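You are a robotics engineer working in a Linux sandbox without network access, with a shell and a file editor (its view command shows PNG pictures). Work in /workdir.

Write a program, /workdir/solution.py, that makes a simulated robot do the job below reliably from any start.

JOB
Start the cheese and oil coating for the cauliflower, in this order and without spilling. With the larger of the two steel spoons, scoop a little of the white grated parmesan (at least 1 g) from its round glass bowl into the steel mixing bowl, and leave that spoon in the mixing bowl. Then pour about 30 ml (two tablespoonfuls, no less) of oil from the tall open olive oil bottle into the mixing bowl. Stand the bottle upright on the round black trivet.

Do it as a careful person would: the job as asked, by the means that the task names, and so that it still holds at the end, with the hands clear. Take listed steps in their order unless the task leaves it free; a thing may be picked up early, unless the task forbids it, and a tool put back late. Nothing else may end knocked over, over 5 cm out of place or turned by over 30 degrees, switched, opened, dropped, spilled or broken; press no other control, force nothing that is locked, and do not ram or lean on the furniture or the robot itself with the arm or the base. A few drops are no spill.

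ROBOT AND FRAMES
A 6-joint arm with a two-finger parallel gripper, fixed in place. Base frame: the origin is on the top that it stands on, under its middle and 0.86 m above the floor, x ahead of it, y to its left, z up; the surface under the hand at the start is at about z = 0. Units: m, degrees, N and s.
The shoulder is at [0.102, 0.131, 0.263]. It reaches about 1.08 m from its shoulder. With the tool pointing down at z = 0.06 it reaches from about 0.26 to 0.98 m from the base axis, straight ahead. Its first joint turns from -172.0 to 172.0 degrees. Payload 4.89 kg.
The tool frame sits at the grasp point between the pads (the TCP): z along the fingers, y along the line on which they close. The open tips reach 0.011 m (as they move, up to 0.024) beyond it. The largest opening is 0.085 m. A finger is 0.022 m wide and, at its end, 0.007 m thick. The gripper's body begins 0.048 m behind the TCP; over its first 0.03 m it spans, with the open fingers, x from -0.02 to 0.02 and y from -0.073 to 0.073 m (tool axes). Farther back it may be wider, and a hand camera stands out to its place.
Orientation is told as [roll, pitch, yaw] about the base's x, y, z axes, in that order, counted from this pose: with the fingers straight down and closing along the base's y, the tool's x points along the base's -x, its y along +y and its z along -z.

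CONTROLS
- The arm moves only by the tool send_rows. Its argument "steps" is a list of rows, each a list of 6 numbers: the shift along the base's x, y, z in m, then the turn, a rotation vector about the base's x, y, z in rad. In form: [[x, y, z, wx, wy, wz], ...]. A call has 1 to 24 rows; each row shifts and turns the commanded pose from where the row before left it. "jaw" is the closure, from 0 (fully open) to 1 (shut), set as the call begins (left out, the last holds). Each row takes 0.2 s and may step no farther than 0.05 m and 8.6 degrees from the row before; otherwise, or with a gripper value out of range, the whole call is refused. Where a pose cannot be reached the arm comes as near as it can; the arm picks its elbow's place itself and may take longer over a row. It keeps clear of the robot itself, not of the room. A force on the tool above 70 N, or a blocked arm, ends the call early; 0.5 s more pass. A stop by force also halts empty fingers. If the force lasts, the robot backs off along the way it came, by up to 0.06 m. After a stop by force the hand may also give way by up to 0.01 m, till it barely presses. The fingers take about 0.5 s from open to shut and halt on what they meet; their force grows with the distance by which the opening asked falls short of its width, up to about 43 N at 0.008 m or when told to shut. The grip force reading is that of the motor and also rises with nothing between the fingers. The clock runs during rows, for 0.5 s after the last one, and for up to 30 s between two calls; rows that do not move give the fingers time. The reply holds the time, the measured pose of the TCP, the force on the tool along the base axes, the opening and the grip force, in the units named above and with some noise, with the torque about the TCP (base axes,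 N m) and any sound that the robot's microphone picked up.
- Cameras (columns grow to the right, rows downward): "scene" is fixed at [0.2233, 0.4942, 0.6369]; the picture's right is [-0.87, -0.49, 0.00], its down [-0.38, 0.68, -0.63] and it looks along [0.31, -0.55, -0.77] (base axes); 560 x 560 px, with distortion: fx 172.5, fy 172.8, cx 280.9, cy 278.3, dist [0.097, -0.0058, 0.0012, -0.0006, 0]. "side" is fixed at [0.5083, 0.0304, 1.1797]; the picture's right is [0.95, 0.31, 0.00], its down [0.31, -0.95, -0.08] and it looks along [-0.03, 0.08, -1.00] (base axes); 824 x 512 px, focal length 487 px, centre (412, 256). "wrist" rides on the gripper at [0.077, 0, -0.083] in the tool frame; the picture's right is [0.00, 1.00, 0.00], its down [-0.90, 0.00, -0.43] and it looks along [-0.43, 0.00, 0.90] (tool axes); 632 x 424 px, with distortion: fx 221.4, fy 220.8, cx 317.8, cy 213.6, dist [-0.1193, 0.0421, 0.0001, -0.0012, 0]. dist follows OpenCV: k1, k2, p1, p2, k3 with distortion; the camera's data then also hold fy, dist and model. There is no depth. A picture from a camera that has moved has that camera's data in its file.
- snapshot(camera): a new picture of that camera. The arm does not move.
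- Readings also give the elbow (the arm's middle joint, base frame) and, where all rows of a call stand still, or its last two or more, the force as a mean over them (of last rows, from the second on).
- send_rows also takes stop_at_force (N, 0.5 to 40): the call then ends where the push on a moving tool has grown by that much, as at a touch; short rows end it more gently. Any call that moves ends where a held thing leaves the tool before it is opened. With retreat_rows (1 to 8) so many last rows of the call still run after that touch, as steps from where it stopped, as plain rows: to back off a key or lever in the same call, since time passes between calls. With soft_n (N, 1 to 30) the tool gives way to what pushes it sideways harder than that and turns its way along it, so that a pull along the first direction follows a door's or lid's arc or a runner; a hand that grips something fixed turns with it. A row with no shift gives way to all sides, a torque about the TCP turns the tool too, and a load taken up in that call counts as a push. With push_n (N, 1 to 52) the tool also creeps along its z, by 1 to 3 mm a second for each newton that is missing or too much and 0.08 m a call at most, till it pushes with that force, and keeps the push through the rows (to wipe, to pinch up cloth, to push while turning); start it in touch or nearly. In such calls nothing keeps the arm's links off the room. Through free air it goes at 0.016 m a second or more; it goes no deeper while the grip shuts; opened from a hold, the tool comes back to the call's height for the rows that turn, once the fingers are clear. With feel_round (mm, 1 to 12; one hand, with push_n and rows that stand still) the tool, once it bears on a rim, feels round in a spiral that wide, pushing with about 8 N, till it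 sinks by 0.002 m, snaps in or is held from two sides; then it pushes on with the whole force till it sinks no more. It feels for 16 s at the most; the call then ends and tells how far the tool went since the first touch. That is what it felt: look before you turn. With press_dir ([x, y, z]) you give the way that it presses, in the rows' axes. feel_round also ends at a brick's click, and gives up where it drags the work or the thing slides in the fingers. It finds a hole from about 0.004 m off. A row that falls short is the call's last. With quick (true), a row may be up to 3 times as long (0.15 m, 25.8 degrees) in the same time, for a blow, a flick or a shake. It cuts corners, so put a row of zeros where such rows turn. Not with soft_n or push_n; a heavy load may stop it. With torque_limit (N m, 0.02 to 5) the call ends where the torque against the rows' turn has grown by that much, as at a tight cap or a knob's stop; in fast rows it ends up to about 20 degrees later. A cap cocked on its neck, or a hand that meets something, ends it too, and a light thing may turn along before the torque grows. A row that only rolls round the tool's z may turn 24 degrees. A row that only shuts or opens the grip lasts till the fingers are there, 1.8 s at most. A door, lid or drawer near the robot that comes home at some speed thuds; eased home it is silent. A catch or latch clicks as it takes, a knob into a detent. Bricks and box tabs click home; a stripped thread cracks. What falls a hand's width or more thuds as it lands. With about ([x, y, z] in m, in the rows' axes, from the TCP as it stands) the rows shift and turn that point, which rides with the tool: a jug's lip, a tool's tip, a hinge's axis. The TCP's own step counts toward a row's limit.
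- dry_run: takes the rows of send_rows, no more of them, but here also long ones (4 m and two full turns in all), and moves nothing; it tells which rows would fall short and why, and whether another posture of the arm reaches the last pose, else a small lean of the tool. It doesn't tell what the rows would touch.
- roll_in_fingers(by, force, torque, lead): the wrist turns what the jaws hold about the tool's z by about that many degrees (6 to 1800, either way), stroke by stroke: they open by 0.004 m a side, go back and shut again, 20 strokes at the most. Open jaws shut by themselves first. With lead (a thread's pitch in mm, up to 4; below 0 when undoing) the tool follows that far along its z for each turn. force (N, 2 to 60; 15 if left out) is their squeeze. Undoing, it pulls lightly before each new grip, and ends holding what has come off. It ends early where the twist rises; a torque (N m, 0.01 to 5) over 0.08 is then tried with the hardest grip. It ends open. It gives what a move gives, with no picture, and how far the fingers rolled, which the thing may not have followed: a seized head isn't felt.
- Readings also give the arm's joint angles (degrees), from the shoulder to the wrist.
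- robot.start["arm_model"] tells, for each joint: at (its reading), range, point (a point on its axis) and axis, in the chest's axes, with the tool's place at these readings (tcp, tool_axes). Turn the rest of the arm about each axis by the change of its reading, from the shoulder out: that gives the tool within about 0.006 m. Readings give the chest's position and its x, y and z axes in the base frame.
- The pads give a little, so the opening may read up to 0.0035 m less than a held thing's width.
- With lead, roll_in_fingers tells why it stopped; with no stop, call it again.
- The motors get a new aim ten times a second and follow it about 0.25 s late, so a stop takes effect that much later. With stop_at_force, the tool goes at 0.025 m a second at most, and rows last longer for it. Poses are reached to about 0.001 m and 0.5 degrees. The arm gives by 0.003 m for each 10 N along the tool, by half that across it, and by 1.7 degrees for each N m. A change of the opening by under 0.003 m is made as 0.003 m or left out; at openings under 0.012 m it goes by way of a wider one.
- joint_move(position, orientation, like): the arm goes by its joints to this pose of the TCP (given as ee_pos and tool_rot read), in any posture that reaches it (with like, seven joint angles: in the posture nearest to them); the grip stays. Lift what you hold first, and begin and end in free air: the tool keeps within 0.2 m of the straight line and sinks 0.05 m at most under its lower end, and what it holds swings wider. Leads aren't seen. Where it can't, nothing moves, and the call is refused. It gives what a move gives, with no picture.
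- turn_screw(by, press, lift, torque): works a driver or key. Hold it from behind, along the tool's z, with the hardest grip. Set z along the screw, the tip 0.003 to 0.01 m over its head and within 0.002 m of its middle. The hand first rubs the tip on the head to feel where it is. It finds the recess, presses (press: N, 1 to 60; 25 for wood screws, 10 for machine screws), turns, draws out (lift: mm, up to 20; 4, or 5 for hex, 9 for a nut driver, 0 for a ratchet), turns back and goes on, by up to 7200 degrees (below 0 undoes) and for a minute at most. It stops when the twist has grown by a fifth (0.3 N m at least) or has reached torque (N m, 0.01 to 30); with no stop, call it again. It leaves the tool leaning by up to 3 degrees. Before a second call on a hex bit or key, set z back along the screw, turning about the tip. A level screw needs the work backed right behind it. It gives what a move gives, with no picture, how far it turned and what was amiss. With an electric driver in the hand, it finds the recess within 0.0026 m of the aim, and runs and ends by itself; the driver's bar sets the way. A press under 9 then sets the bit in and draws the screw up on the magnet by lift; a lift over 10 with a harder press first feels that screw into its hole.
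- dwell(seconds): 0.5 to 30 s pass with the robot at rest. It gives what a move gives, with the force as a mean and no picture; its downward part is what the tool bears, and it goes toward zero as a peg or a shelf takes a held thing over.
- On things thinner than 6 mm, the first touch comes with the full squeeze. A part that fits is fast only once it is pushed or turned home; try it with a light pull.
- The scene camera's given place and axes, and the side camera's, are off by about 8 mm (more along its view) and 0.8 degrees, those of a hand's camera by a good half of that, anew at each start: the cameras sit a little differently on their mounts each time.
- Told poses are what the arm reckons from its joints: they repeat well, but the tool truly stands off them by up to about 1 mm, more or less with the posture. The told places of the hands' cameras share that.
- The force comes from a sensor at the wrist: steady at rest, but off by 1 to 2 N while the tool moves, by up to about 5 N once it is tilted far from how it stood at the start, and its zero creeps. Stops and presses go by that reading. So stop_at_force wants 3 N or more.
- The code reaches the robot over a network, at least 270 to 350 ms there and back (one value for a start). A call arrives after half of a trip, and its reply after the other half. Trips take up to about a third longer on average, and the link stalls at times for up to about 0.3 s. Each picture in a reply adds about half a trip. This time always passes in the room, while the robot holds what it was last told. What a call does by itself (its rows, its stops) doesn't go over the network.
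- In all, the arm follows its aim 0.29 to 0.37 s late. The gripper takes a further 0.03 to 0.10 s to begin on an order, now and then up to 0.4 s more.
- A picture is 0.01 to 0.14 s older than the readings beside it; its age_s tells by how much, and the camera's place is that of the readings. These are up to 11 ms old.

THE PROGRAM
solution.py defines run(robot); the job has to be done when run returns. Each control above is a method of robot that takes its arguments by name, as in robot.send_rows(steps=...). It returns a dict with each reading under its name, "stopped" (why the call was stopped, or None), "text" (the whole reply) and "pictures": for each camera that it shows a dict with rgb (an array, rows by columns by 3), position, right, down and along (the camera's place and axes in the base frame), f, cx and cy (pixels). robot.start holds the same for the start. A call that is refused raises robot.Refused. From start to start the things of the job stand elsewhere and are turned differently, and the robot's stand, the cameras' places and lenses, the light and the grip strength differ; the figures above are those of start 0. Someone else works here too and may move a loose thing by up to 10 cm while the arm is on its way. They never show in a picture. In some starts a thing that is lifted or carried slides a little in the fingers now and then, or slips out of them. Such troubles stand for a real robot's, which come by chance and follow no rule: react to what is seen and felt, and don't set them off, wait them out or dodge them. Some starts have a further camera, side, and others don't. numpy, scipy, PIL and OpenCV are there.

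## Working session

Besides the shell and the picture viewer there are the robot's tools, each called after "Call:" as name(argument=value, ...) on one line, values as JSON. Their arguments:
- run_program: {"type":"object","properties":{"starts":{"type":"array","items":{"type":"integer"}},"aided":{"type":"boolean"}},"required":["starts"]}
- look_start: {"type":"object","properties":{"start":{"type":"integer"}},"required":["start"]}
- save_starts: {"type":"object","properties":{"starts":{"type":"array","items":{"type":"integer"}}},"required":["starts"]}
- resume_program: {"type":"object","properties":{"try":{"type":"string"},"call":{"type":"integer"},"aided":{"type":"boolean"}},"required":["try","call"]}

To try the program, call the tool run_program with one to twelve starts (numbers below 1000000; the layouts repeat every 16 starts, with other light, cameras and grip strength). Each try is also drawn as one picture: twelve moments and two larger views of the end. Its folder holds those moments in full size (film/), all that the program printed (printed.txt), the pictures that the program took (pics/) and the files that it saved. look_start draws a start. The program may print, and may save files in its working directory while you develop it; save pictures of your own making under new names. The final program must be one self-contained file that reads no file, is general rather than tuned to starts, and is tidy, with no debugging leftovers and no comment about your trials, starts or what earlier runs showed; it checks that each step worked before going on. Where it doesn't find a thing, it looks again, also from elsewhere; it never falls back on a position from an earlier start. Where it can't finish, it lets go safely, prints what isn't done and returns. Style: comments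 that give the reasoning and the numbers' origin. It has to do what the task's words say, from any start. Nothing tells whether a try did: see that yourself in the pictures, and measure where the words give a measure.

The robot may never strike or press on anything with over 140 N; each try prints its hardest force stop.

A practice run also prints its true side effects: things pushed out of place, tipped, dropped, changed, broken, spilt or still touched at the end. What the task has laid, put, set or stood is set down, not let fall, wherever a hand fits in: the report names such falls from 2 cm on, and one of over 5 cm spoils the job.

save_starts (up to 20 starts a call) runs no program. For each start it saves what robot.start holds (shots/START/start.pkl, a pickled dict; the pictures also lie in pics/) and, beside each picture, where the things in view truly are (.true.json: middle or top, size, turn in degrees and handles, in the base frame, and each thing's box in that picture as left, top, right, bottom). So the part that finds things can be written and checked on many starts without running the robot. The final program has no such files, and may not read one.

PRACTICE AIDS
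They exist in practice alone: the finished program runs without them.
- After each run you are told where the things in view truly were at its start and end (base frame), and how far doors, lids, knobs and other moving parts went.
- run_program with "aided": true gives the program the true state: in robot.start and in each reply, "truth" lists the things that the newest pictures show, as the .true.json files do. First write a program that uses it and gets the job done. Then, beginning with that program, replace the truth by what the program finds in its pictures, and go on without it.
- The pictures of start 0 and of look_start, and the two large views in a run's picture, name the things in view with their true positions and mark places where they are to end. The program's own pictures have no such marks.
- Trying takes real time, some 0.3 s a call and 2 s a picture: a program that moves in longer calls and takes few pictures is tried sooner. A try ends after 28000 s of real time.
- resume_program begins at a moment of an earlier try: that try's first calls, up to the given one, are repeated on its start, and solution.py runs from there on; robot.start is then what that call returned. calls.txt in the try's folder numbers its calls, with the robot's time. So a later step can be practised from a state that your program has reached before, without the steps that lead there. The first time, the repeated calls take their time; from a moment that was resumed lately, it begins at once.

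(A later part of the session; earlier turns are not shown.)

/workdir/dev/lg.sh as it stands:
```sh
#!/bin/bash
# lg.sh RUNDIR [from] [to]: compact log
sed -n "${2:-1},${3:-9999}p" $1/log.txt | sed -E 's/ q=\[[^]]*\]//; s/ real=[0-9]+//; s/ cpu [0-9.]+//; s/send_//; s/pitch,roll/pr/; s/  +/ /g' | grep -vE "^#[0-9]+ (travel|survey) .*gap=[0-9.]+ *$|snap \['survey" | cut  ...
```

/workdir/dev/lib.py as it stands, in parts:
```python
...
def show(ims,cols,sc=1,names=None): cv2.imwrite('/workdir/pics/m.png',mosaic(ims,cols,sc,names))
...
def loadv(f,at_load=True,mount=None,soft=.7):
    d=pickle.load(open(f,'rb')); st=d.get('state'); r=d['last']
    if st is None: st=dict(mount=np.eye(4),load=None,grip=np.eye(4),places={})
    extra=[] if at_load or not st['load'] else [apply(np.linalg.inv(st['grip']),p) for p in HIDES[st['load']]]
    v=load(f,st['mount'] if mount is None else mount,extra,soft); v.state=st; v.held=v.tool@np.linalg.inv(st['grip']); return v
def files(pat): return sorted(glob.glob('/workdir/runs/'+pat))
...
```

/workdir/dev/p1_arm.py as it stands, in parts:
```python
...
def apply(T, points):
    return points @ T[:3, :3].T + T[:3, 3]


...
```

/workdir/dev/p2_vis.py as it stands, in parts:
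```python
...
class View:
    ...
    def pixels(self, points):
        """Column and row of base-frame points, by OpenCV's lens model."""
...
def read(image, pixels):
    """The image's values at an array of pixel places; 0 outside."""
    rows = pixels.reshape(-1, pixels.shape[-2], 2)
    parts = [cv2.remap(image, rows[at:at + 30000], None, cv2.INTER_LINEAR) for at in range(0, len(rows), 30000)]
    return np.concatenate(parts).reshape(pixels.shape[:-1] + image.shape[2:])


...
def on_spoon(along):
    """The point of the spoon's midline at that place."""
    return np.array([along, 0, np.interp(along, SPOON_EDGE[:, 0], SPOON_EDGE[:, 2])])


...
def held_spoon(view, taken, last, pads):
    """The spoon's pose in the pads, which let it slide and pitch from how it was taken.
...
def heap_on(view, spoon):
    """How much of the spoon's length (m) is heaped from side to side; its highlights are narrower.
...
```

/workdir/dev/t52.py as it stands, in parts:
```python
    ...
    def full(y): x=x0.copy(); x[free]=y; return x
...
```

Call:
run_program(starts=[292,293,294,295,296,297,298,299,300,301,302,303], aided=true)

```text
start 292: the program ran to its end; ended at 335 s after 175 calls; force stops 0; side effects: none; picture: runs/023_start292/film.png
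truly, at the start (base frame, m): spoon middle [0.585, -0.069, 0.009], turned 131.0 degrees; parmesan bowl middle [0.193, 0.34, 0.022], turned 0.0 degrees; small mixing bowl middle [0.368, -0.121, 0.039], turned 150.0 degrees; olive oil bottle middle [0.847, 0.051, 0.144], turned -124.0 degrees; trivet middle [0.66, 0.19, 0.009], turned 0.0 degrees; seasoning dish middle [0.468, 0.132, 0.012], turned -1.0 degrees; pepper dish middle [0.348, 0.138, 0.012], turned 0.0 degrees
truly, at the end (base frame, m): spoon middle [0.334, -0.149, 0.058], turned 36.0 degrees; parmesan bowl middle [0.193, 0.34, 0.022], turned 0.0 degrees; small mixing bowl middle [0.368, -0.121, 0.039], turned 151.0 degrees; olive oil bottle middle [0.66, 0.192, 0.162], turned -72.0 degrees; trivet middle [0.66, 0.19, 0.009], turned 0.0 degrees; seasoning dish middle [0.468, 0.132, 0.012], turned -1.0 degrees; garlic dish middle [0.587, 0.326, 0.012], turned -3.0 degrees; glass oil cup middle [0.451, 0.328, 0.022], turned 0.0 degrees; pepper dish middle [0.348, 0.138, 0.012], turned 0.0 degrees; butter pat middle [0.335, 0.332, 0.016]; butter bowl middle [0.319, 0.33, 0.021], turned 0.0 degrees; butter pat middle [0.307, 0.319, 0.011]; butter pat middle [0.311, 0.354, 0.022]; teaspoon middle [0.83, 0.125, 0.007], turned 4.0 degrees; salt dish middle [0.24, 0.14, 0.012], turned -1.0 degrees; lid middle [0.86, -0.05, 0.01], turned 0.0 degrees

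start 293: the program ran to its end; ended at 290 s after 161 calls; force stops 0; side effects: none; picture: runs/023_start293/film.png
truly, at the start (base frame, m): spoon middle [0.684, -0.072, 0.009], turned -80.0 degrees; parmesan bowl middle [0.193, 0.34, 0.022], turned 0.0 degrees; small mixing bowl middle [0.384, -0.039, 0.039], turned 8.0 degrees; olive oil bottle middle [0.853, 0.034, 0.144], turned 14.0 degrees; trivet middle [0.66, 0.19, 0.009], turned 0.0 degrees; butter pat middle [0.311, 0.354, 0.022]; butter bowl middle [0.319, 0.33, 0.021], turned 0.0 degrees; butter pat middle [0.335, 0.332, 0.016]; butter pat middle [0.307, 0.319, 0.011]; glass oil cup middle [0.451, 0.328, 0.022], turned 0.0 degrees; pepper dish middle [0.348, 0.138, 0.012], turned 0.0 degrees; oven glove middle [0.239, 0.571, 0.014], turned 2.0 degrees; salt dish middle [0.24, 0.14, 0.012], turned -1.0 degrees
truly, at the end (base frame, m): spoon middle [0.398, -0.085, 0.059], turned 117.0 degrees; parmesan bowl middle [0.193, 0.34, 0.022], turned 0.0 degrees; small mixing bowl middle [0.384, -0.039, 0.039], turned 8.0 degrees; olive oil bottle middle [0.654, 0.194, 0.162], turned 19.0 degrees; trivet middle [0.66, 0.19, 0.009], turned 0.0 degrees; seasoning dish middle [0.468, 0.132, 0.012], turned -1.0 degrees; garlic dish middle [0.587, 0.326, 0.012], turned -3.0 degrees; pepper dish middle [0.348, 0.138, 0.012], turned 0.0 degrees; glass oil cup middle [0.451, 0.328, 0.022], turned 0.0 degrees; butter pat middle [0.335, 0.332, 0.016]; butter bowl middle [0.319, 0.33, 0.021], turned 0.0 degrees; butter pat middle [0.307, 0.319, 0.011]; teaspoon middle [0.83, 0.125, 0.007], turned 4.0 degrees; salt dish middle [0.24, 0.14, 0.012], turned -1.0 degrees; butter pat middle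 [0.311, 0.354, 0.022]; lid middle [0.86, -0.05, 0.01], turned 0.0 degrees

start 294: the program ran to its end; ended at 405 s after 244 calls; force stops 0; side effects: none; picture: runs/023_start294/film.png
truly, at the start (base frame, m): spoon middle [0.597, -0.006, 0.009], turned -119.0 degrees; parmesan bowl middle [0.193, 0.34, 0.022], turned 0.0 degrees; small mixing bowl middle [0.383, -0.104, 0.039], turned -71.0 degrees; olive oil bottle middle [0.845, 0.032, 0.144], turned -105.0 degrees; trivet middle [0.66, 0.19, 0.009], turned 0.0 degrees; glass oil cup middle [0.451, 0.328, 0.022], turned 0.0 degrees; garlic dish middle [0.587, 0.326, 0.012], turned -3.0 degrees; butter pat middle [0.335, 0.332, 0.016]; butter bowl middle [0.319, 0.33, 0.021], turned 0.0 degrees; butter pat middle [0.311, 0.354, 0.022]; butter pat middle [0.307, 0.319, 0.011]; seasoning dish middle [0.468, 0.132, 0.012], turned -1.0 degrees; pepper dish middle [0.348, 0.138, 0.012], turned 0.0 degrees
truly, at the end (base frame, m): spoon middle [0.544, -0.049, 0.009], turned -120.0 degrees; parmesan bowl middle [0.193, 0.34, 0.022], turned 0.0 degrees; small mixing bowl middle [0.383, -0.104, 0.039], turned -71.0 degrees; olive oil bottle middle [0.845, 0.032, 0.144], turned -105.0 degrees; trivet middle [0.66, 0.19, 0.009], turned 0.0 degrees; seasoning dish middle [0.468, 0.132, 0.012], turned -1.0 degrees; pepper dish middle [0.348, 0.138, 0.012], turned 0.0 degrees; lid middle [0.86, -0.05, 0.01], turned 0.0 degrees; teaspoon middle [0.83, 0.125, 0.007], turned 4.0 degrees; salt dish middle [0.24, 0.14, 0.012], turned -1.0 degrees; garlic dish middle [0.587, 0.326, 0.012], turned -3.0 degrees; glass oil cup middle [0.451, 0.328, 0.022], turned 0.0 degrees; butter pat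 middle [0.335, 0.332, 0.016]; butter pat middle [0.307, 0.319, 0.011]; butter bowl middle [0.319, 0.33, 0.021], turned 0.0 degrees
truly, parts that move: dial turns from 0 (shut) to 355 (open) degrees: 0 at the start, 0 to 0 on the way, 0 at the end
Trying again: the fingers shut to 0 mm, which is not the spoon
Stopped: the arm did not arrive (it fell short). Not done: cheese into the bowl, spoon left in the bowl, oil into the bowl, bottle on the trivet.

start 295: the program ran to its end; ended at 243 s after 140 calls; force stops 0; side effects: mixing bowl tipped; mixing bowl was pushed out of place; something was spilt; picture: runs/023_start295/film.png
truly, at the start (base frame, m): spoon middle [0.7, -0.605, 0.009], turned -97.0 degrees; parmesan bowl middle [0.66, -0.038, 0.022], turned -45.0 degrees; small mixing bowl middle [0.448, -0.487, 0.039], turned 83.0 degrees; olive oil bottle middle [0.79, -0.723, 0.144], turned 108.0 degrees; trivet middle [0.884, -0.474, 0.009], turned -45.0 degrees; cauliflower middle [0.545, 0.057, 0.052], turned -45.0 degrees; salt dish middle [0.552, -0.212, 0.012], turned -46.0 degrees
truly, at the end (base frame, m): spoon middle [0.504, -0.367, 0.022], turned -93.0 degrees; parmesan bowl middle [0.66, -0.038, 0.022], turned -45.0 degrees; small mixing bowl middle [0.473, -0.455, 0.052], turned 94.0 degrees; olive oil bottle middle [0.79, -0.723, 0.144], turned 108.0 degrees; trivet middle [0.884, -0.474, 0.009], turned -45.0 degrees; pepper dish middle [0.627, -0.29, 0.012], turned -45.0 degrees; seasoning dish middle [0.707, -0.38, 0.012], turned -46.0 degrees; salt dish middle [0.552, -0.212, 0.012], turned -46.0 degrees
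truly, parts that move: dial turns from 0 (shut) to 355 (open) degrees: 0 at the start, 0 to 0 on the way, 0 at the end
Trying again: the held thing slipped out of the fingers
Trying again: the fingers shut to 0 mm, which is not the spoon
Trying again: the held thing slipped out of the fingers
Trying again: the held thing slipped out of the fingers
Trying again: the spoon sits badly in the fingers
Stopped: there is no clear way for the arm. Not done: cheese into the bowl, spoon left in the bowl, oil into the bowl, bottle on the trivet.

start 296: the program ran to its end; ended at 347 s after 190 calls; force stops 0; side effects: none; picture: runs/023_start296/film.png
truly, at the start (base frame, m): spoon middle [0.885, -0.063, 0.009], turned 45.0 degrees; parmesan bowl middle [0.495, 0.321, 0.022], turned 180.0 degrees; small mixing bowl middle [0.664, -0.049, 0.039], turned 127.0 degrees; olive oil bottle middle [1.035, -0.063, 0.144], turned -114.0 degrees; trivet middle [0.948, 0.185, 0.009], turned -179.0 degrees; cauliflower middle [0.345, 0.376, 0.052], turned 0.0 degrees; salt dish middle [0.54, 0.19, 0.012], turned -1.0 degrees; butter pat middle [0.611, 0.404, 0.022]; butter bowl middle [0.619, 0.38, 0.021], turned 0.0 degrees; butter pat middle [0.607, 0.369, 0.011]
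truly, at the end (base frame, m): spoon middle [0.604, -0.003, 0.058], turned -98.0 degrees; parmesan bowl middle [0.495, 0.321, 0.022], turned 180.0 degrees; small mixing bowl middle [0.601, -0.048, 0.039], turned 126.0 degrees; olive oil bottle middle [0.948, 0.184, 0.162], turned -80.0 degrees; trivet middle [0.948, 0.185, 0.009], turned -179.0 degrees; seasoning dish middle [0.768, 0.182, 0.012], turned -1.0 degrees; pepper dish middle [0.648, 0.188, 0.012], turned 0.0 degrees; garlic dish middle [0.887, 0.376, 0.012], turned -3.0 degrees; glass oil cup middle [0.751, 0.378, 0.022], turned 0.0 degrees; salt dish middle [0.54, 0.19, 0.012], turned -1.0 degrees; teaspoon middle [1.13, 0.175, 0.007], turned 4.0 degrees; butter pat middle [0.635, 0.382, 0.016]; butter bowl middle [0.619, 0.38, 0.021], turned 0.0 degrees; butter pat middle [0.607, 0.369, 0.011]; lid middle [1.16, 0.0, 0.01], turned 0.0 degrees; butter pat middle [0.611, 0.404, 0.022]

start 297: the program ran to its end; ended at 345 s after 186 calls; force stops 0; side effects: none; picture: runs/023_start297/film.png
truly, at the start (base frame, m): spoon middle [0.649, -0.491, 0.009], turned -65.0 degrees; parmesan bowl middle [0.624, -0.003, 0.022], turned -45.0 degrees; small mixing bowl middle [0.468, -0.37, 0.039], turned 25.0 degrees; olive oil bottle middle [0.729, -0.734, 0.144], turned -122.0 degrees; trivet middle [0.849, -0.438, 0.009], turned -45.0 degrees; cauliflower middle [0.51, 0.092, 0.052], turned -45.0 degrees; steel pot middle [0.212, 0.332, 0.139], turned -45.0 degrees; salt dish middle [0.517, -0.177, 0.012], turned -46.0 degrees
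truly, at the end (base frame, m): spoon middle [0.51, -0.382, 0.058], turned 166.0 degrees; parmesan bowl middle [0.624, -0.003, 0.022], turned -45.0 degrees; small mixing bowl middle [0.468, -0.37, 0.039], turned 25.0 degrees; olive oil bottle middle [0.854, -0.439, 0.162], turned -121.0 degrees; trivet middle [0.849, -0.438, 0.009], turned -45.0 degrees; seasoning dish middle [0.672, -0.344, 0.012], turned -46.0 degrees; garlic dish middle [0.893, -0.29, 0.012], turned -47.0 degrees; glass oil cup middle [0.799, -0.192, 0.022], turned -45.0 degrees; pepper dish middle [0.591, -0.255, 0.012], turned -45.0 degrees; butter pat middle [0.72, -0.108, 0.016]; butter bowl middle [0.706, -0.098, 0.021], turned -45.0 degrees; butter pat middle [0.69, -0.097, 0.011]; teaspoon middle [0.923, -0.604, 0.007], turned -41.0 degrees; butter pat middle [0.718, -0.075, 0.022]; salt dish middle [0.517, -0.177, 0.012], turned -46.0 degrees; lid middle [0.821, -0.749, 0.01], turned -45.0 degrees
truly, parts that move: dial turns from 0 (shut) to 355 (open) degrees: 0 at the start, 0 to 0 on the way, 0 at the end

start 298: the program ran to its end; ended at 126 s after 62 calls; force stops 0; side effects: spilled 4 ml or g; something was spilt; picture: runs/023_start298/film.png
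truly, at the start (base frame, m): spoon middle [0.451, -0.52, 0.009], turned 20.0 degrees; parmesan bowl middle [0.377, 0.103, 0.022], turned -45.0 degrees; small mixing bowl middle [0.216, -0.286, 0.039], turned 167.0 degrees; olive oil bottle middle [0.637, -0.677, 0.144], turned 61.0 degrees; trivet middle [0.601, -0.332, 0.009], turned -45.0 degrees; butter bowl middle [0.459, 0.008, 0.021], turned -45.0 degrees; butter pat middle [0.47, 0.031, 0.022]; butter pat middle [0.472, -0.002, 0.016]; glass oil cup middle [0.551, -0.086, 0.022], turned -45.0 degrees; butter pat middle [0.442, 0.008, 0.011]; pepper dish middle [0.344, -0.149, 0.012], turned -45.0 degrees; seasoning dish middle [0.424, -0.238, 0.012], turned -46.0 degrees; salt dish middle [0.269, -0.071, 0.012], turned -46.0 degrees; garlic dish middle [0.645, -0.184, 0.012], turned -47.0 degrees
truly, at the end (base frame, m): spoon middle [0.453, -0.522, 0.009], turned 21.0 degrees; parmesan bowl middle [0.377, 0.103, 0.022], turned -45.0 degrees; small mixing bowl middle [0.216, -0.286, 0.039], turned 167.0 degrees; olive oil bottle middle [0.637, -0.677, 0.144], turned 61.0 degrees; trivet middle [0.601, -0.332, 0.009], turned -45.0 degrees; lid middle [0.573, -0.643, 0.01], turned -45.0 degrees; teaspoon middle [0.675, -0.498, 0.007], turned -41.0 degrees; seasoning dish middle [0.424, -0.238, 0.012], turned -46.0 degrees; pepper dish middle [0.344, -0.149, 0.012], turned -45.0 degrees; whisk middle [0.845, -0.519, 0.023], turned 47.0 degrees; garlic dish middle [0.645, -0.184, 0.012], turned -47.0 degrees
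truly, parts that move: dial turns from 0 (shut) to 355 (open) degrees: 0 at the start, 0 to 0 on the way, 0 at the end
Stopped: no pose of the arm has room for the next move. Not done: cheese into the bowl, spoon left in the bowl, oil into the bowl, bottle on the trivet.

start 299: the program ran to its end; ended at 420 s after 241 calls; force stops 0; side effects: none; picture: runs/023_start299/film.png
truly, at the start (base frame, m): spoon middle [0.639, -0.529, 0.009], turned -123.0 degrees; parmesan bowl middle [0.66, -0.038, 0.022], turned -45.0 degrees; small mixing bowl middle [0.51, -0.398, 0.039], turned 73.0 degrees; olive oil bottle middle [0.727, -0.789, 0.144], turned -28.0 degrees; trivet middle [0.884, -0.473, 0.009], turned -45.0 degrees; salt dish middle [0.552, -0.212, 0.012], turned -46.0 degrees; pepper dish middle [0.627, -0.29, 0.012], turned -45.0 degrees; cauliflower middle [0.545, 0.057, 0.052], turned -45.0 degrees; butter pat middle [0.725, -0.133, 0.011]; butter bowl middle [0.742, -0.133, 0.021], turned -45.0 degrees; butter pat middle [0.753, -0.11, 0.022]; butter pat middle [0.755, -0.143, 0.016]; seasoning dish middle [0.707, -0.379, 0.012], turned -46.0 degrees; glass oil cup middle [0.834, -0.228, 0.022], turned -45.0 degrees
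truly, at the end (base frame, m): spoon middle [0.536, -0.362, 0.058], turned -131.0 degrees; parmesan bowl middle [0.66, -0.038, 0.022], turned -45.0 degrees; small mixing bowl middle [0.51, -0.398, 0.039], turned 73.0 degrees; olive oil bottle middle [0.887, -0.47, 0.162], turned -50.0 degrees; trivet middle [0.884, -0.473, 0.009], turned -45.0 degrees; seasoning dish middle [0.707, -0.379, 0.012], turned -46.0 degrees; glass oil cup middle [0.834, -0.228, 0.022], turned -45.0 degrees; garlic dish middle [0.928, -0.325, 0.012], turned -47.0 degrees; pepper dish middle [0.627, -0.29, 0.012], turned -45.0 degrees; butter pat middle [0.755, -0.143, 0.016]; butter bowl middle [0.742, -0.133, 0.021], turned -45.0 degrees; butter pat middle [0.725, -0.133, 0.011]; butter pat middle [0.753, -0.11, 0.022]; salt dish middle [0.552, -0.212, 0.012], turned -46.0 degrees; teaspoon middle [0.958, -0.64, 0.007], turned -41.0 degrees
truly, parts that move: dial turns from 0 (shut) to 355 (open) degrees: 0 at the start, 0 to 0 on the way, 0 at the end; hot plate dial turns from 0 (shut) to -240 (open) degrees: -0 at the start, -0 to -0 on the way, -0 at the end
Trying again: the bottle has slid in the fingers
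Trying again: the bottle has slid in the fingers

start 300: the program ran to its end; ended at 303 s after 162 calls; force stops 0; side effects: none; picture: runs/023_start300/film.png
truly, at the start (base frame, m): spoon middle [0.68, 0.001, 0.009], turned -23.0 degrees; parmesan bowl middle [0.188, 0.353, 0.022], turned 1.0 degrees; small mixing bowl middle [0.391, -0.103, 0.039], turned 122.0 degrees; olive oil bottle middle [0.852, 0.194, 0.144], turned -104.0 degrees; trivet middle [0.66, 0.19, 0.009], turned 0.0 degrees
truly, at the end (base frame, m): spoon middle [0.37, -0.14, 0.057], turned 63.0 degrees; parmesan bowl middle [0.188, 0.353, 0.022], turned 1.0 degrees; small mixing bowl middle [0.391, -0.103, 0.039], turned 123.0 degrees; olive oil bottle middle [0.659, 0.188, 0.162], turned -76.0 degrees; trivet middle [0.66, 0.19, 0.009], turned 0.0 degrees; seasoning dish middle [0.468, 0.132, 0.012], turned -1.0 degrees; garlic dish middle [0.587, 0.326, 0.012], turned -3.0 degrees; pepper dish middle [0.348, 0.138, 0.012], turned 0.0 degrees; glass oil cup middle [0.451, 0.328, 0.022], turned 0.0 degrees; butter pat middle [0.335, 0.332, 0.016]; teaspoon middle [0.83, 0.125, 0.007], turned 4.0 degrees; butter bowl middle [0.319, 0.33, 0.021], turned 0.0 degrees; butter pat middle [0.307, 0.319, 0.011]; salt dish middle [0.24, 0.14, 0.012], turned -1.0 degrees; butter pat middle [0.311, 0.354, 0.022]; lid middle [0.86, -0.05, 0.01], turned 0.0 degrees
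truly, parts that move: dial turns from 0 (shut) to 355 (open) degrees: 0 at the start, 0 to 0 on the way, 0 at the end

start 301: the program ran to its end; ended at 243 s after 128 calls; force stops 0; side effects: none; picture: runs/023_start301/film.png
truly, at the start (base frame, m): spoon middle [0.356, -0.52, 0.009], turned -136.0 degrees; parmesan bowl middle [0.386, 0.109, 0.022], turned -42.0 degrees; small mixing bowl middle [0.208, -0.311, 0.039], turned 166.0 degrees; olive oil bottle middle [0.751, -0.423, 0.144], turned -43.0 degrees; trivet middle [0.521, -0.364, 0.009], turned 49.0 degrees
truly, at the end (base frame, m): spoon middle [0.352, -0.517, 0.009], turned -132.0 degrees; parmesan bowl middle [0.386, 0.109, 0.022], turned -42.0 degrees; small mixing bowl middle [0.208, -0.311, 0.039], turned 166.0 degrees; olive oil bottle middle [0.751, -0.423, 0.144], turned -43.0 degrees; trivet middle [0.521, -0.364, 0.009], turned 49.0 degrees; lid middle [0.573, -0.643, 0.01], turned -45.0 degrees; seasoning dish middle [0.424, -0.238, 0.012], turned -46.0 degrees; teaspoon middle [0.675, -0.499, 0.007], turned -41.0 degrees; pepper dish middle [0.344, -0.149, 0.012], turned -45.0 degrees; garlic dish middle [0.645, -0.184, 0.012], turned -48.0 degrees
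truly, parts that move: dial turns from 0 (shut) to 355 (open) degrees: 0 at the start, 0 to 0 on the way, 0 at the end
Stopped: the arm did not arrive (it fell short). Not done: cheese into the bowl, spoon left in the bowl, oil into the bowl, bottle on the trivet.

start 302: the program ran to its end; ended at 312 s after 161 calls; force stops 0; side effects: none; picture: runs/023_start302/film.png
truly, at the start (base frame, m): spoon middle [0.687, -0.581, 0.009], turned 139.0 degrees; parmesan bowl middle [0.695, -0.073, 0.022], turned -45.0 degrees; small mixing bowl middle [0.458, -0.516, 0.039], turned -142.0 degrees; olive oil bottle middle [0.719, -0.798, 0.144], turned 115.0 degrees; trivet middle [0.919, -0.509, 0.009], turned -45.0 degrees
truly, at the end (base frame, m): spoon middle [0.48, -0.557, 0.059], turned 103.0 degrees; parmesan bowl middle [0.695, -0.073, 0.022], turned -45.0 degrees; small mixing bowl middle [0.458, -0.516, 0.039], turned -143.0 degrees; olive oil bottle middle [0.918, -0.509, 0.162], turned 150.0 degrees; trivet middle [0.919, -0.509, 0.009], turned -45.0 degrees; seasoning dish middle [0.743, -0.415, 0.012], turned -46.0 degrees; garlic dish middle [0.963, -0.361, 0.012], turned -48.0 degrees; glass oil cup middle [0.869, -0.263, 0.022], turned -45.0 degrees; pepper dish middle [0.662, -0.326, 0.012], turned -45.0 degrees; butter pat middle [0.79, -0.179, 0.016]; butter bowl middle [0.777, -0.169, 0.021], turned -45.0 degrees; butter pat middle [0.761, -0.168, 0.011]; teaspoon middle [0.993, -0.675, 0.007], turned -41.0 degrees; butter pat middle [0.788, -0.146, 0.022]; salt dish middle [0.587, -0.247, 0.012], turned -46.0 degrees; lid middle [0.891, -0.82, 0.01], turned -45.0 degrees
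truly, parts that move: dial turns from 0 (shut) to 355 (open) degrees: 0 at the start, 0 to 0 on the way, 0 at the end

start 303: the program ran to its end; ended at 304 s after 162 calls; force stops 0; side effects: none; picture: runs/023_start303/film.png
truly, at the start (base frame, m): spoon middle [0.603, 0.026, 0.009], turned 27.0 degrees; parmesan bowl middle [0.193, 0.34, 0.022], turned 0.0 degrees; small mixing bowl middle [0.386, -0.054, 0.039], turned -1.0 degrees; olive oil bottle middle [0.863, 0.039, 0.144], turned 17.0 degrees; trivet middle [0.66, 0.19, 0.009], turned 0.0 degrees; butter pat middle [0.311, 0.354, 0.022]; butter bowl middle [0.319, 0.33, 0.021], turned 0.0 degrees; butter pat middle [0.335, 0.332, 0.016]; glass oil cup middle [0.451, 0.328, 0.022], turned 0.0 degrees; butter pat middle [0.307, 0.319, 0.011]; oven glove middle [0.239, 0.571, 0.014], turned 2.0 degrees; garlic dish middle [0.587, 0.326, 0.012], turned -3.0 degrees
truly, at the end (base frame, m): spoon middle [0.375, -0.097, 0.058], turned 67.0 degrees; parmesan bowl middle [0.193, 0.34, 0.022], turned 0.0 degrees; small mixing bowl middle [0.386, -0.054, 0.039], turned -1.0 degrees; olive oil bottle middle [0.658, 0.19, 0.162], turned 15.0 degrees; trivet middle [0.66, 0.19, 0.009], turned 0.0 degrees; seasoning dish middle [0.468, 0.132, 0.012], turned -1.0 degrees; garlic dish middle [0.587, 0.326, 0.012], turned -3.0 degrees; pepper dish middle [0.348, 0.138, 0.012], turned 0.0 degrees; glass oil cup middle [0.451, 0.328, 0.022], turned 0.0 degrees; butter pat middle [0.335, 0.332, 0.016]; teaspoon middle [0.83, 0.125, 0.007], turned 4.0 degrees; butter bowl middle [0.319, 0.33, 0.021], turned 0.0 degrees; butter pat middle [0.307, 0.319, 0.011]; salt dish middle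 [0.24, 0.14, 0.012], turned -1.0 degrees; butter pat middle [0.311, 0.354, 0.022]; lid middle [0.86, -0.05, 0.01], turned 0.0 degrees
```

```bash
cd /workdir/dev; ./lg.sh ../runs/023_start294 | grep -vE "DRY|snap" | cut -c1-140 | sed -n '6,140p'
```

```text
 find_cauliflower 0.74 [0.058 0.3184 0. ]
#22 grip 2 t=41.4 p=[0.1708, -0.4691, 0.4297] F=[-0.33, -0.34, -0.61] gap=0.0239 
 lying_spoons 0.92 [ 0.598 -0.007 0. ] err=[ 1 -1 0] yaw -120/-119.0 pr 0,0/0
 lying_spoons 0.44 [0.953 0.097 0. ] err=[356 103 0] yaw -88/-119.0 pr 0,0/0
 spoon_in_space 0.44 [ 0.595 -0.005 0. ] err=[-2 1 0] yaw -119/-119.0 pr 0,0/0
 choose 0 room 0.127
 fit_spoon 0.48 [ 0.595 -0.006 0. ] err=[-2 0 0] yaw -119/-119.0 pr 0,0/0
#36 grasp_spoon 20 t=68.2 p=[0.6016, 0.0066, 0.027] F=[-0.1, -0.7, 0.6] gap=0.0244 
#37 grip 2 t=69.9 p=[0.6017, 0.0067, 0.0268] F=[0.1, -0.33, 1.64] gap=0.0 
PRINT Trying again: the fingers shut to 0 mm, which is not the spoon
#38 still_holds 5 t=71.8 p=[0.6017, 0.0067, 0.0269] F=[0.02, -0.65, 0.78] gap=0.0 
#39 grip 2 t=73.3 p=[0.6018, 0.0067, 0.0269] F=[0.13, -0.82, 1.17] gap=0.0239 
#40 add_cheese 11 t=76.5 p=[0.6019, 0.0068, 0.1607] F=[0.2, -0.1, -0.4] gap=0.0239 
 lying_spoons 0.81 [ 0.549 -0.049 0. ] err=[ 3 -1 0] yaw -123/-121.0 pr 0,0/0
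 lying_spoons 0.41 [0.802 0.119 0. ] err=[256 167 0] yaw 7/-121.0 pr 0,0/0
 spoon_in_space 0.44 [ 0.544 -0.048 0. ] err=[-2 0 0] yaw -121/-121.0 pr 0,0/0
 choose 0 room 0.181
 fit_spoon 0.45 [ 0.544 -0.048 0. ] err=[-2 0 0] yaw -121/-121.0 pr 0,0/0
#54 grasp_spoon 20 t=99.1 p=[0.5505, -0.0365, 0.0264] F=[0.0, -0.1, -0.1] gap=0.0239 
#55 grip 2 t=100.6 p=[0.5505, -0.0365, 0.0265] F=[-0.02, 0.42, 0.31] gap=0.0088 
#56 pick_spoon 9 t=103.3 p=[0.5508, -0.036, 0.1265] F=[0.2, -0.5, -1.6] gap=0.0088 
 held_spoon 0.53 [ 0.544 -0.047 0.1 ] err=[0 1 0] yaw -120/-120.0 pr 1,-0/2
 heap_on 0.0
 GRAMS 0.00 off 0.3 mm 1.1 deg
 choose (120, 0) room 0.018
 find parmesan 0.32 [0.197 0.343 0. ] err=[4 3 0] yaw 0/0.0 pr 0,0/0
 held_spoon 0.48 [0.283 0.411 0.128] err=[ 0 1 -1] yaw 120/121.0 pr 0,-0/3
 heap_on 0.0
 GRAMS 0.00 off 1.3 mm 1.5 deg
 find_cauliflower 0.56 [0.079 0.318 0. ] err=[34 -8 1] yaw 0/0.0 pr 0,0/0
 choose (120, 0) room 0.021
 held_spoon 0.46 [0.233 0.279 0.086] err=[0 1 0] yaw 120/121.0 pr 1,-0/3
 heap_on 0.0
 GRAMS 0.00 off 1.5 mm 1.6 deg
 fit_rim 0.55 [0.194 0.34 0. ] err=[1 0 0] yaw 0/0.0 pr 0,0/0
#67 scoop 11 t=121.1 p=[0.2273, 0.2821, 0.1324] F=[0.4, 0.6, -0.6] gap=0.0088 
#68 scoop 16 t=125.3 p=[0.224, 0.288, 0.0761] F=[0.1, 0.0, -0.8] gap=0.0088 
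#69 scoop 16 t=129.4 p=[0.2384, 0.2624, 0.1125] F=[-0.2, -0.3, -1.5] gap=0.0088 
 held_spoon 0.40 [0.23 0.276 0.087] err=[-1 2 1] yaw 119/121.0 pr -2,-0/3
 heap_on 0.021
 GRAMS 1.43 off 1.4 mm 1.2 deg
 choose (270, 0, 0, 10) room 0.040
 choose (np.float64(-49.68589065745361), 1, 0) room 0.028
 choose (60, 0) room 0.072
 find mixing bowl 0.44 [ 0.384 -0.107 0. ] err=[ 1 -3 0] yaw 0/-71.0 pr 0,0/0
 held_spoon 0.36 [ 0.452 -0.253 0.164] err=[1 0 0] yaw 32/33.0 pr 2,-0/3
 heap_on 0.011
 GRAMS 0.39 off 1.1 mm 1.6 deg
 choose (50, 0) room 0.060
 held_spoon 0.37 [ 0.339 -0.159 0.111] err=[1 0 0] yaw 49/50.0 pr -1,-0/3
 heap_on 0.016
 GRAMS 0.83 off 0.5 mm 0.8 deg
 fit_rim 0.63 [ 0.384 -0.105 0. ] err=[ 1 -1 0] yaw 0/-71.0 pr 0,0/0
#80 tip_out 9 t=146.6 p=[0.3331, -0.1631, 0.1278] F=[0.2, -0.5, -1.0] gap=0.0088 
#81 tip_out 14 t=150.4 p=[0.3588, -0.1346, 0.1735] F=[0.9, -1.2, -0.2] gap=0.0088 
 held_spoon 0.57 [ 0.344 -0.153 0.154] err=[ 1 0 -1] yaw 51/54.0 pr 80,1/80
 heap_on 0.0
 GRAMS 0.00 off 1.3 mm 0.9 deg
 CHEESE 0.83
#83 spoon_over 14 t=155.1 p=[0.3298, -0.1677, 0.1382] F=[0.3, -0.6, -1.1] gap=0.0088 
 choose (110, -35) room 0.012
 find parmesan 0.27 [0.198 0.339 0. ] err=[ 5 -1 0] yaw 0/0.0 pr 0,0/0
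 held_spoon 0.44 [0.29 0.29 0.129] err=[1 0 0] yaw 65/65.0 pr 0,-0/3
 heap_on 0.0
 GRAMS 0.00 off 0.8 mm 1.0 deg
 find_cauliflower 0.72 [0.468 0.094 0. ] err=[ 423 -232 1] yaw 0/0.0 pr 0,0/0
 choose (180, 0) room 0.056
 held_spoon 0.50 [0.273 0.34 0.086] err=[-2 1 0] yaw -180/-180.0 pr 2,0/3
 heap_on 0.0
 GRAMS 0.00 off 2.4 mm 3.2 deg
 fit_rim 0.55 [0.193 0.342 0. ] err=[0 2 0] yaw 0/0.0 pr 0,0/0
#95 scoop 11 t=173.8 p=[0.2612, 0.3407, 0.1337] F=[-1.0, 1.3, -0.4] gap=0.0088 
#96 scoop 16 t=178.0 p=[0.2551, 0.3406, 0.0768] F=[0.0, 0.3, -1.1] gap=0.0088 
#97 scoop 16 t=182.1 p=[0.2839, 0.3411, 0.1132] F=[-0.2, -0.5, -0.9] gap=0.0088 
 held_spoon 0.44 [0.269 0.342 0.087] err=[0 1 0] yaw 180/-180.0 pr -1,-0/4
 heap_on 0.003
 GRAMS 0.03 off 1.1 mm 2.6 deg
 choose (300, 0) room 0.044
 find parmesan 0.32 [0.191 0.34 0. ] err=[-2 0 0] yaw 0/0.0 pr 0,0/0
 held_spoon 0.50 [0.073 0.335 0.128] err=[-2 -1 0] yaw -89/-89.0 pr -0,0/4
 heap_on 0.002
 GRAMS 0.01 off 1.5 mm 2.5 deg
 find_cauliflower 0.31 [0.216 0.213 0. ] err=[ 171 -113 1] yaw 0/0.0 pr 0,0/0
 choose (300, 0) room 0.042
 held_spoon 0.44 [0.155 0.406 0.087] err=[ 0 -1 1] yaw -61/-60.0 pr -0,0/4
 heap_on 0.003
 GRAMS 0.03 off 1.0 mm 2.2 deg
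 fit_rim 0.56 [0.192 0.339 0. ] err=[-1 -1 0] yaw 0/0.0 pr 0,0/0
#107 scoop 11 t=197.3 p=[0.1583, 0.3986, 0.1323] F=[0.2, -0.5, -0.2] gap=0.0088 
#108 scoop 16 t=201.5 p=[0.1621, 0.3926, 0.076] F=[0.1, -0.2, -0.4] gap=0.0088 
#109 scoop 16 t=205.6 p=[0.148, 0.4175, 0.1129] F=[0.3, -0.1, -1.7] gap=0.0088 
 held_spoon 0.41 [0.154 0.405 0.086] err=[-1 -1 0] yaw -59/-60.0 pr 1,0/4
 heap_on 0.008
 GRAMS 0.21 off 1.6 mm 3.6 deg
 choose (0, 0) room 0.075
 find parmesan 0.19 [0.193 0.342 0. ] err=[0 2 0] yaw 0/0.0 pr 0,0/0
 find parmesan 0.25 [0.191 0.339 0. ] err=[-2 -1 0] yaw 0/0.0 pr 0,0/0
 held_spoon 0.37 [0.204 0.474 0.127] err=[ 1 -2 1] yaw -15/-16.0 pr -1,-0/4
 heap_on 0.006
 GRAMS 0.12 off 1.2 mm 1.9 deg
 find_cauliflower 0.65 [0.056 0.309 0. ] err=[ 11 -17 1] yaw 0/0.0 pr 0,0/0
 choose (110, -35) room 0.010
 held_spoon 0.33 [0.229 0.271 0.087] err=[0 2 1] yaw 109/110.0 pr 1,-0/3
 heap_on 0.014
 GRAMS 0.64 off 1.8 mm 2.5 deg
 fit_rim 0.48 [0.194 0.341 0. ] err=[1 1 0] yaw 0/0.0 pr 0,0/0
#156 scoop 11 t=245.5 p=[0.2086, 0.2773, 0.133] F=[-0.2, 0.6, -1.0] gap=0.0088 
#157 scoop 16 t=249.8 p=[0.2385, 0.2847, 0.0774] F=[0.1, 0.0, -0.6] gap=0.0088 
#158 scoop 16 t=253.9 p=[0.238, 0.2568, 0.1136] F=[0.0, -0.1, -1.6] gap=0.0088 
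 held_spoon 0.40 [0.233 0.271 0.087] err=[1 1 0] yaw 110/111.0 pr 0,0/4
 heap_on 0.021
 GRAMS 1.43 off 1.5 mm 2.9 deg
 choose (270, 0, 0, 10) room 0.040
 choose (np.float64(-49.88592450151507), 1, 0) room 0.028
 choose (70, 0) room 0.079
 find mixing bowl 0.40 [ 0.384 -0.107 0. ] err=[ 1 -3 0] yaw 0/-71.0 pr 0,0/0
 held_spoon 0.37 [ 0.458 -0.247 0.161] err=[ 1 -1 1] yaw 26/26.0 pr -1,-0/4
 heap_on 0.01
 GRAMS 0.33 off 1.3 mm 2.1 deg
 choose (40, 0) room 0.044
 held_spoon 0.36 [ 0.332 -0.149 0.111] err=[1 1 0] yaw 39/40.0 pr 1,0/3
 heap_on 0.014
 GRAMS 0.64 off 2.4 mm 3.1 deg
 fit_rim 0.62 [ 0.384 -0.105 0. ] err=[ 1 -1 0] yaw 0/-71.0 pr 0,0/0
#168 tip_out 9 t=269.7 p=[0.3236, -0.1558, 0.1288] F=[0.1, -0.3, -1.1] gap=0.0088 
#169 tip_out 14 t=273.4 p=[0.3542, -0.1296, 0.1764] F=[0.2, -0.7, -0.7] gap=0.0088 
 held_spoon 0.59 [ 0.337 -0.144 0.156] err=[ 2 0 -1] yaw 45/48.0 pr 78,5/78
 heap_on 0.0
 GRAMS 0.00 off 1.4 mm 1.6 deg
 CHEESE 1.47
#171 spoon_over 15 t=278.6 p=[0.3193, -0.1579, 0.138] F=[-0.3, 0.3, -1.1] gap=0.0088 
 choose (240, 0) room 0.003
 find parmesan 0.18 [0.193 0.344 0. ] err=[0 4 0] yaw 0/0.0 pr 0,0/0
 find parmesan 0.14 [0.191 0.342 0. ] err=[-2 2 0] yaw 0/0.0 pr 0,0/0
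 find parmesan 0.27 [0.193 0.341 0. ] err=[0 1 0] yaw 0/0.0 pr 0,0/0
```

```bash
cd /workdir/dev; ./lg.sh ../runs/023_start294 | grep -vE "snap" | cut -c1-200 | tail -32; cat heappics.py; python3 heappics.py 023_start294
```

```text
#213 scoop 16 t=346.0 p=[0.1781, 0.4098, 0.0758] F=[0.1, -0.5, -0.6] gap=0.0088 
#214 scoop 16 t=350.2 p=[0.1562, 0.4264, 0.1124] F=[-0.4, -0.4, -0.9] gap=0.0088 
 held_spoon 0.39 [0.162 0.415 0.086] err=[-1 0 0] yaw -60/-60.0 pr 1,0/4
 heap_on 0.005
 GRAMS 0.08 off 0.8 mm 2.3 deg
#216 DRY ['reaches', '<genexpr>'] would fall short: row 11, 12, 13 (row 11: the arm would meet the robot's body; short by 0.009 m and 1.0 degrees; ano
#217 DRY ['reaches', '<genexpr>'] would fall short: row 11, 12, 13 (row 11: the arm would meet the robot's body; short by 0.009 m and 1.0 degrees; ano
#218 DRY ['reaches', '<genexpr>'] would fall short: row 11, 12, 13 (row 11: the arm would meet the robot's body; short by 0.009 m and 1.0 degrees; ano
 choose (230, 0) room -0.007
 find parmesan 0.18 [0.192 0.344 0. ] err=[-1 4 0] yaw 0/0.0 pr 0,0/0
 find parmesan 0.12 [0.191 0.342 0. ] err=[-2 2 0] yaw 0/0.0 pr 0,0/0
 find parmesan 0.22 [0.193 0.341 0. ] err=[0 1 0] yaw 0/0.0 pr 0,0/0
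 held_spoon 0.41 [0.383 0.333 0.187] err=[ 0 -1 1] yaw -101/-100.0 pr -0,-0/4
 heap_on 0.007
 GRAMS 0.16 off 1.1 mm 1.4 deg
 find_cauliflower 0.59 [0.088 0.318 0. ] err=[43 -8 1] yaw 0/0.0 pr 0,0/0
 choose (240, 0) room 0.002
 held_spoon 0.35 [0.232 0.408 0.086] err=[0 0 0] yaw -120/-119.0 pr 1,0/4
 heap_on 0.003
 GRAMS 0.03 off 0.6 mm 2.5 deg
 fit_rim 0.61 [0.192 0.341 0. ] err=[-1 1 0] yaw 0/0.0 pr 0,0/0
#233 scoop 11 t=377.2 p=[0.227, 0.4008, 0.1322] F=[-1.3, 0.1, -0.8] gap=0.0088 
#234 scoop 16 t=378.8 p=[0.2265, 0.4001, 0.1176] F=[-1.0, 0.4, -0.2] gap=0.0088 
PRINT Stopped: the arm did not arrive (it fell short). Not done: cheese into the bowl, spoon left in the bowl, oil into the bowl, bottle on the trivet
#235 still_holds 5 t=380.7 p=[0.2265, 0.4, 0.1175] F=[-1.05, 0.48, -0.29] gap=0.0088 
#236 DRY ['reaches', '<genexpr>'] would fall short: row 5, 6, 7, 8, 9, 10, 11, 12, 13, 14, 15, 16, 17, 18, 19, 20, 21, 22, 23, 24 (row 5: the arm woul
#237 DRY ['reaches', '<genexpr>'] would fall short: row 4, 5, 6, 7, 8, 9, 10, 11, 12, 13, 14, 15, 16, 17, 18, 19, 20, 21, 22, 23, 24 (row 4: the arm w
#241 lay_spoon 5 t=392.9 p=[0.4954, -0.1287, 0.1344] F=[0.1, 0.0, -0.5] gap=0.0088 
#242 lay_spoon 7 t=400.6 p=[0.5499, -0.0372, 0.0278] F=[-0.5, -0.7, -0.6] gap=0.0088 
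#243 grip 2 t=402.1 p=[0.5499, -0.0372, 0.0277] F=[-0.23, -0.72, -0.08] gap=0.0239 
#244 give_up 9 t=404.9 p=[0.5523, -0.0331, 0.1072] F=[-0.2, -0.6, -0.7] gap=0.0239 
mount [-2.8197 1.5135 -4.2347]
from lib import *
import re
ims=[];nm=[]
for d in files(sys.argv[1]+'_start*'):
  for f in sorted(glob.glob(d+'/v*bring_over-tip*')):
    v=loadv(f,soft=1.2); T,sc=held_spoon(v,v.held,v.held,on_spoon(-.012))
    g=np.stack(np.meshgrid(np.arange(.025,.105,.00032),np.arange(-.033,.033,.00032),indexing='ij'),-1)
    P=np.concatenate([g,np.full(g.shape[:2]+(1,),.016)],-1)[::-1,::-1]
    ims.append(read(v.rgb,v.pixels(apply(T,P)))[:,:,::-1].astype(np.uint8).copy()); nm.append(d.split('start')[-1]+' %.0f'%(1e3*heap_on(v,T)))
show(ims,6,1,nm)Traceback (most recent call last):
  File "/workdir/dev/heappics.py", line 10, in <module>
    show(ims,6,1,nm)
    ~~~~^^^^^^^^^^^^
  File "/workdir/dev/lib.py", line 23, in show
    def show(ims,cols,sc=1,names=None): cv2.imwrite('/workdir/pics/m.png',mosaic(ims,cols,sc,names))
                                                                          ~~~~~~^^^^^^^^^^^^^^^^^^^
  File "/workdir/dev/mos.py", line 10, in mosaic
    h=max(i.shape[0] for i in ims);w=max(i.shape[1] for i in ims)
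ValueError: max() iterable argument is empty
```

```bash
cd /workdir/dev; ./lg.sh ../runs/023_start301 | grep -E "GRAMS|CHEESE|choose|PRINT|find_caul|DRY|short" | cut -c1-200 | tail -50; tail -22 ../runs/023_start301/log.txt | cut -c1-260
```

```text
 find_cauliflower 0.69 [0.264 0.183 0. ] err=[ 2 -15 1] yaw 0/-45.0 pr 0,0/0
 choose 0 room 0.074
 GRAMS 0.00 off 5.7 mm 2.5 deg
 choose (80, 0) room 0.019
 GRAMS 0.00 off 5.3 mm 2.8 deg
 find_cauliflower 0.58 [0.29 0.156 0. ] err=[ 28 -42 1] yaw 0/-45.0 pr 0,0/0
 choose (80, 0) room 0.021
 GRAMS 0.00 off 5.0 mm 1.0 deg
 GRAMS 0.64 off 4.3 mm 6.3 deg
 choose (270, 0, 0, 10) room 0.040
 choose (np.float64(-96.11765567230046), 1, 0) room 0.028
 choose (10, 0) room 0.070
 GRAMS 0.94 off 5.0 mm 4.5 deg
 choose (350, 0) room 0.047
 GRAMS 0.73 off 4.7 mm 3.8 deg
 GRAMS 0.00 off 5.0 mm 1.4 deg
 CHEESE 0.73
 choose (70, -35) room 0.018
 GRAMS 0.00 off 5.1 mm 1.5 deg
 find_cauliflower 0.70 [0.282 0.159 0. ] err=[ 20 -39 1] yaw 0/-45.0 pr 0,0/0
 choose (70, -35) room -0.001
 GRAMS 0.00 off 5.4 mm 2.0 deg
 GRAMS 0.08 off 4.2 mm 10.5 deg
 choose (90, 0) room -0.006
 GRAMS 0.01 off 4.9 mm 1.3 deg
 find_cauliflower 0.50 [0.297 0.159 0. ] err=[ 35 -39 1] yaw 0/-45.0 pr 0,0/0
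 choose (250, 35) room -0.007
 GRAMS 0.47 off 4.7 mm 4.3 deg
PRINT Stopped: the arm did not arrive (it fell short). Not done: cheese into the bowl, spoon left in the bowl, oil into the bowl, bottle on the trivet
    held_spoon 0.30 [0.528 0.043 0.137] err=[ 1 -1 -2] yaw 59/58.0 pitch,roll 11,-0/11 cpu 0.4
    heap_on 0.002
    GRAMS 0.01 off 4.9 mm 1.3 deg
    find_cauliflower 0.50 [0.297 0.159 0.   ] err=[ 35 -39   1] yaw 0/-45.0 pitch,roll 0,0/0 cpu 0.0
    choose (250, 35) room -0.007
#117 travel send_17 t=210.2 real=501 p=[0.4799, 0.1271, 0.2001] q=[2, 3, 0, 124, 125, 95, 20] F=[0.8, -1.1, -0.9] gap=0.0088  
#118 travel send_17 t=214.5 real=513 p=[0.4304, 0.1938, 0.1164] q=[11, 11, 0, 132, 141, 94, -59] F=[0.5, -0.7, -0.8] gap=0.0088  
#119 snap ['bring_over', 'scoop']
    held_spoon 0.40 [0.423 0.178 0.087] err=[-2  0  0] yaw -108/-111.0 pitch,roll -5,-0/1 cpu 0.4
    heap_on 0.012
    GRAMS 0.47 off 4.7 mm 4.3 deg
    fit_rim 0.49 [0.385 0.112 0.   ] err=[-1  3  0] yaw 0/-42.0 pitch,roll 0,0/0 cpu 0.0
#120 scoop send_12 t=218.6 real=526 p=[0.4002, 0.1731, 0.152] q=[-32, 1, 0, 159, 143, 36, -109] F=[-0.9, 3.1, 0.0] gap=0.0088  
PRINT Stopped: the arm did not arrive (it fell short). Not done: cheese into the bowl, spoon left in the bowl, oil into the bowl, bottle on the trivet.
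#121 still_holds send_5 t=220.5 real=532 p=[0.4001, 0.1731, 0.1519] q=[-32, 1, 0, 159, 143, 36, -109] F=[-0.97, 3.07, -0.11] gap=0.0088  
#123 travel send_16 t=225.0 real=543 p=[0.4817, -0.2259, 0.1329] q=[-57, 14, 0, 127, 135, 66, -119] F=[0.5, 0.8, 0.1] gap=0.0088  
#124 travel send_16 t=229.1 real=552 p=[0.2912, -0.5862, 0.1749] q=[-79, 26, 0, 99, 128, 93, -128] F=[0.4, -0.2, -0.9] gap=0.0088  
#125 lay_spoon send_5 t=231.1 real=556 p=[0.2914, -0.5864, 0.1349] q=[-79, 30, 0, 101, 133, 93, -128] F=[0.4, -0.2, -0.7] gap=0.0088  
#126 lay_spoon send_7 t=238.7 real=572 p=[0.3621, -0.5057, 0.029] q=[-70, 37, 0, 110, 150, 93, -119] F=[0.0, -0.8, 1.3] gap=0.0088  
#127 grip send_2 t=240.2 real=576 p=[0.3621, -0.5057, 0.029] q=[-70, 37, 0, 110, 150, 93, -119] F=[0.56, -1.07, -0.36] gap=0.0245  
#128 give_up send_9 t=242.9 real=580 p=[0.3646, -0.5025, 0.1081] q=[-70, 28, 0, 109, 139, 93, -119] F=[0.7, -1.2, -1.0] gap=0.0245  
mount [1.8255 1.0589 7.3458]
```

```bash
cd /workdir/dev; cat > heappics.py <<'E'
from lib import *
import re
ims=[];nm=[]
for d in files(sys.argv[1]):
  for f in sorted(glob.glob(d+'/v*bring_over-tip*')+glob.glob(d+'/v*_scoop-*')+glob.glob(d+'/v*locate-bring*')):
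    v=loadv(f,soft=1.2); T,sc=held_spoon(v,v.held,v.held,on_spoon(-.012))
    g=np.stack(np.meshgrid(np.arange(.035,.105,.00042),np.arange(-.03,.03,.00042),indexing='ij'),-1)
    P=np.concatenate([g,np.full(g.shape[:2]+(1,),.016)],-1)[::-1,::-1]
    ims.append(read(v.rgb,v.pixels(apply(T,P)))[:,:,::-1].astype(np.uint8).copy()); nm.append(d.split('start')[-1]+f.split('/')[-1][:4]+' %.0f'%(1e3*heap_on(v,T)))
show(ims,10,1,nm)
E
python3 heappics.py '023_start294'; cp ../pics/m.png ../pics/m1.png;  python3 heappics.py '023_start301'
```

```text
(no output)
```

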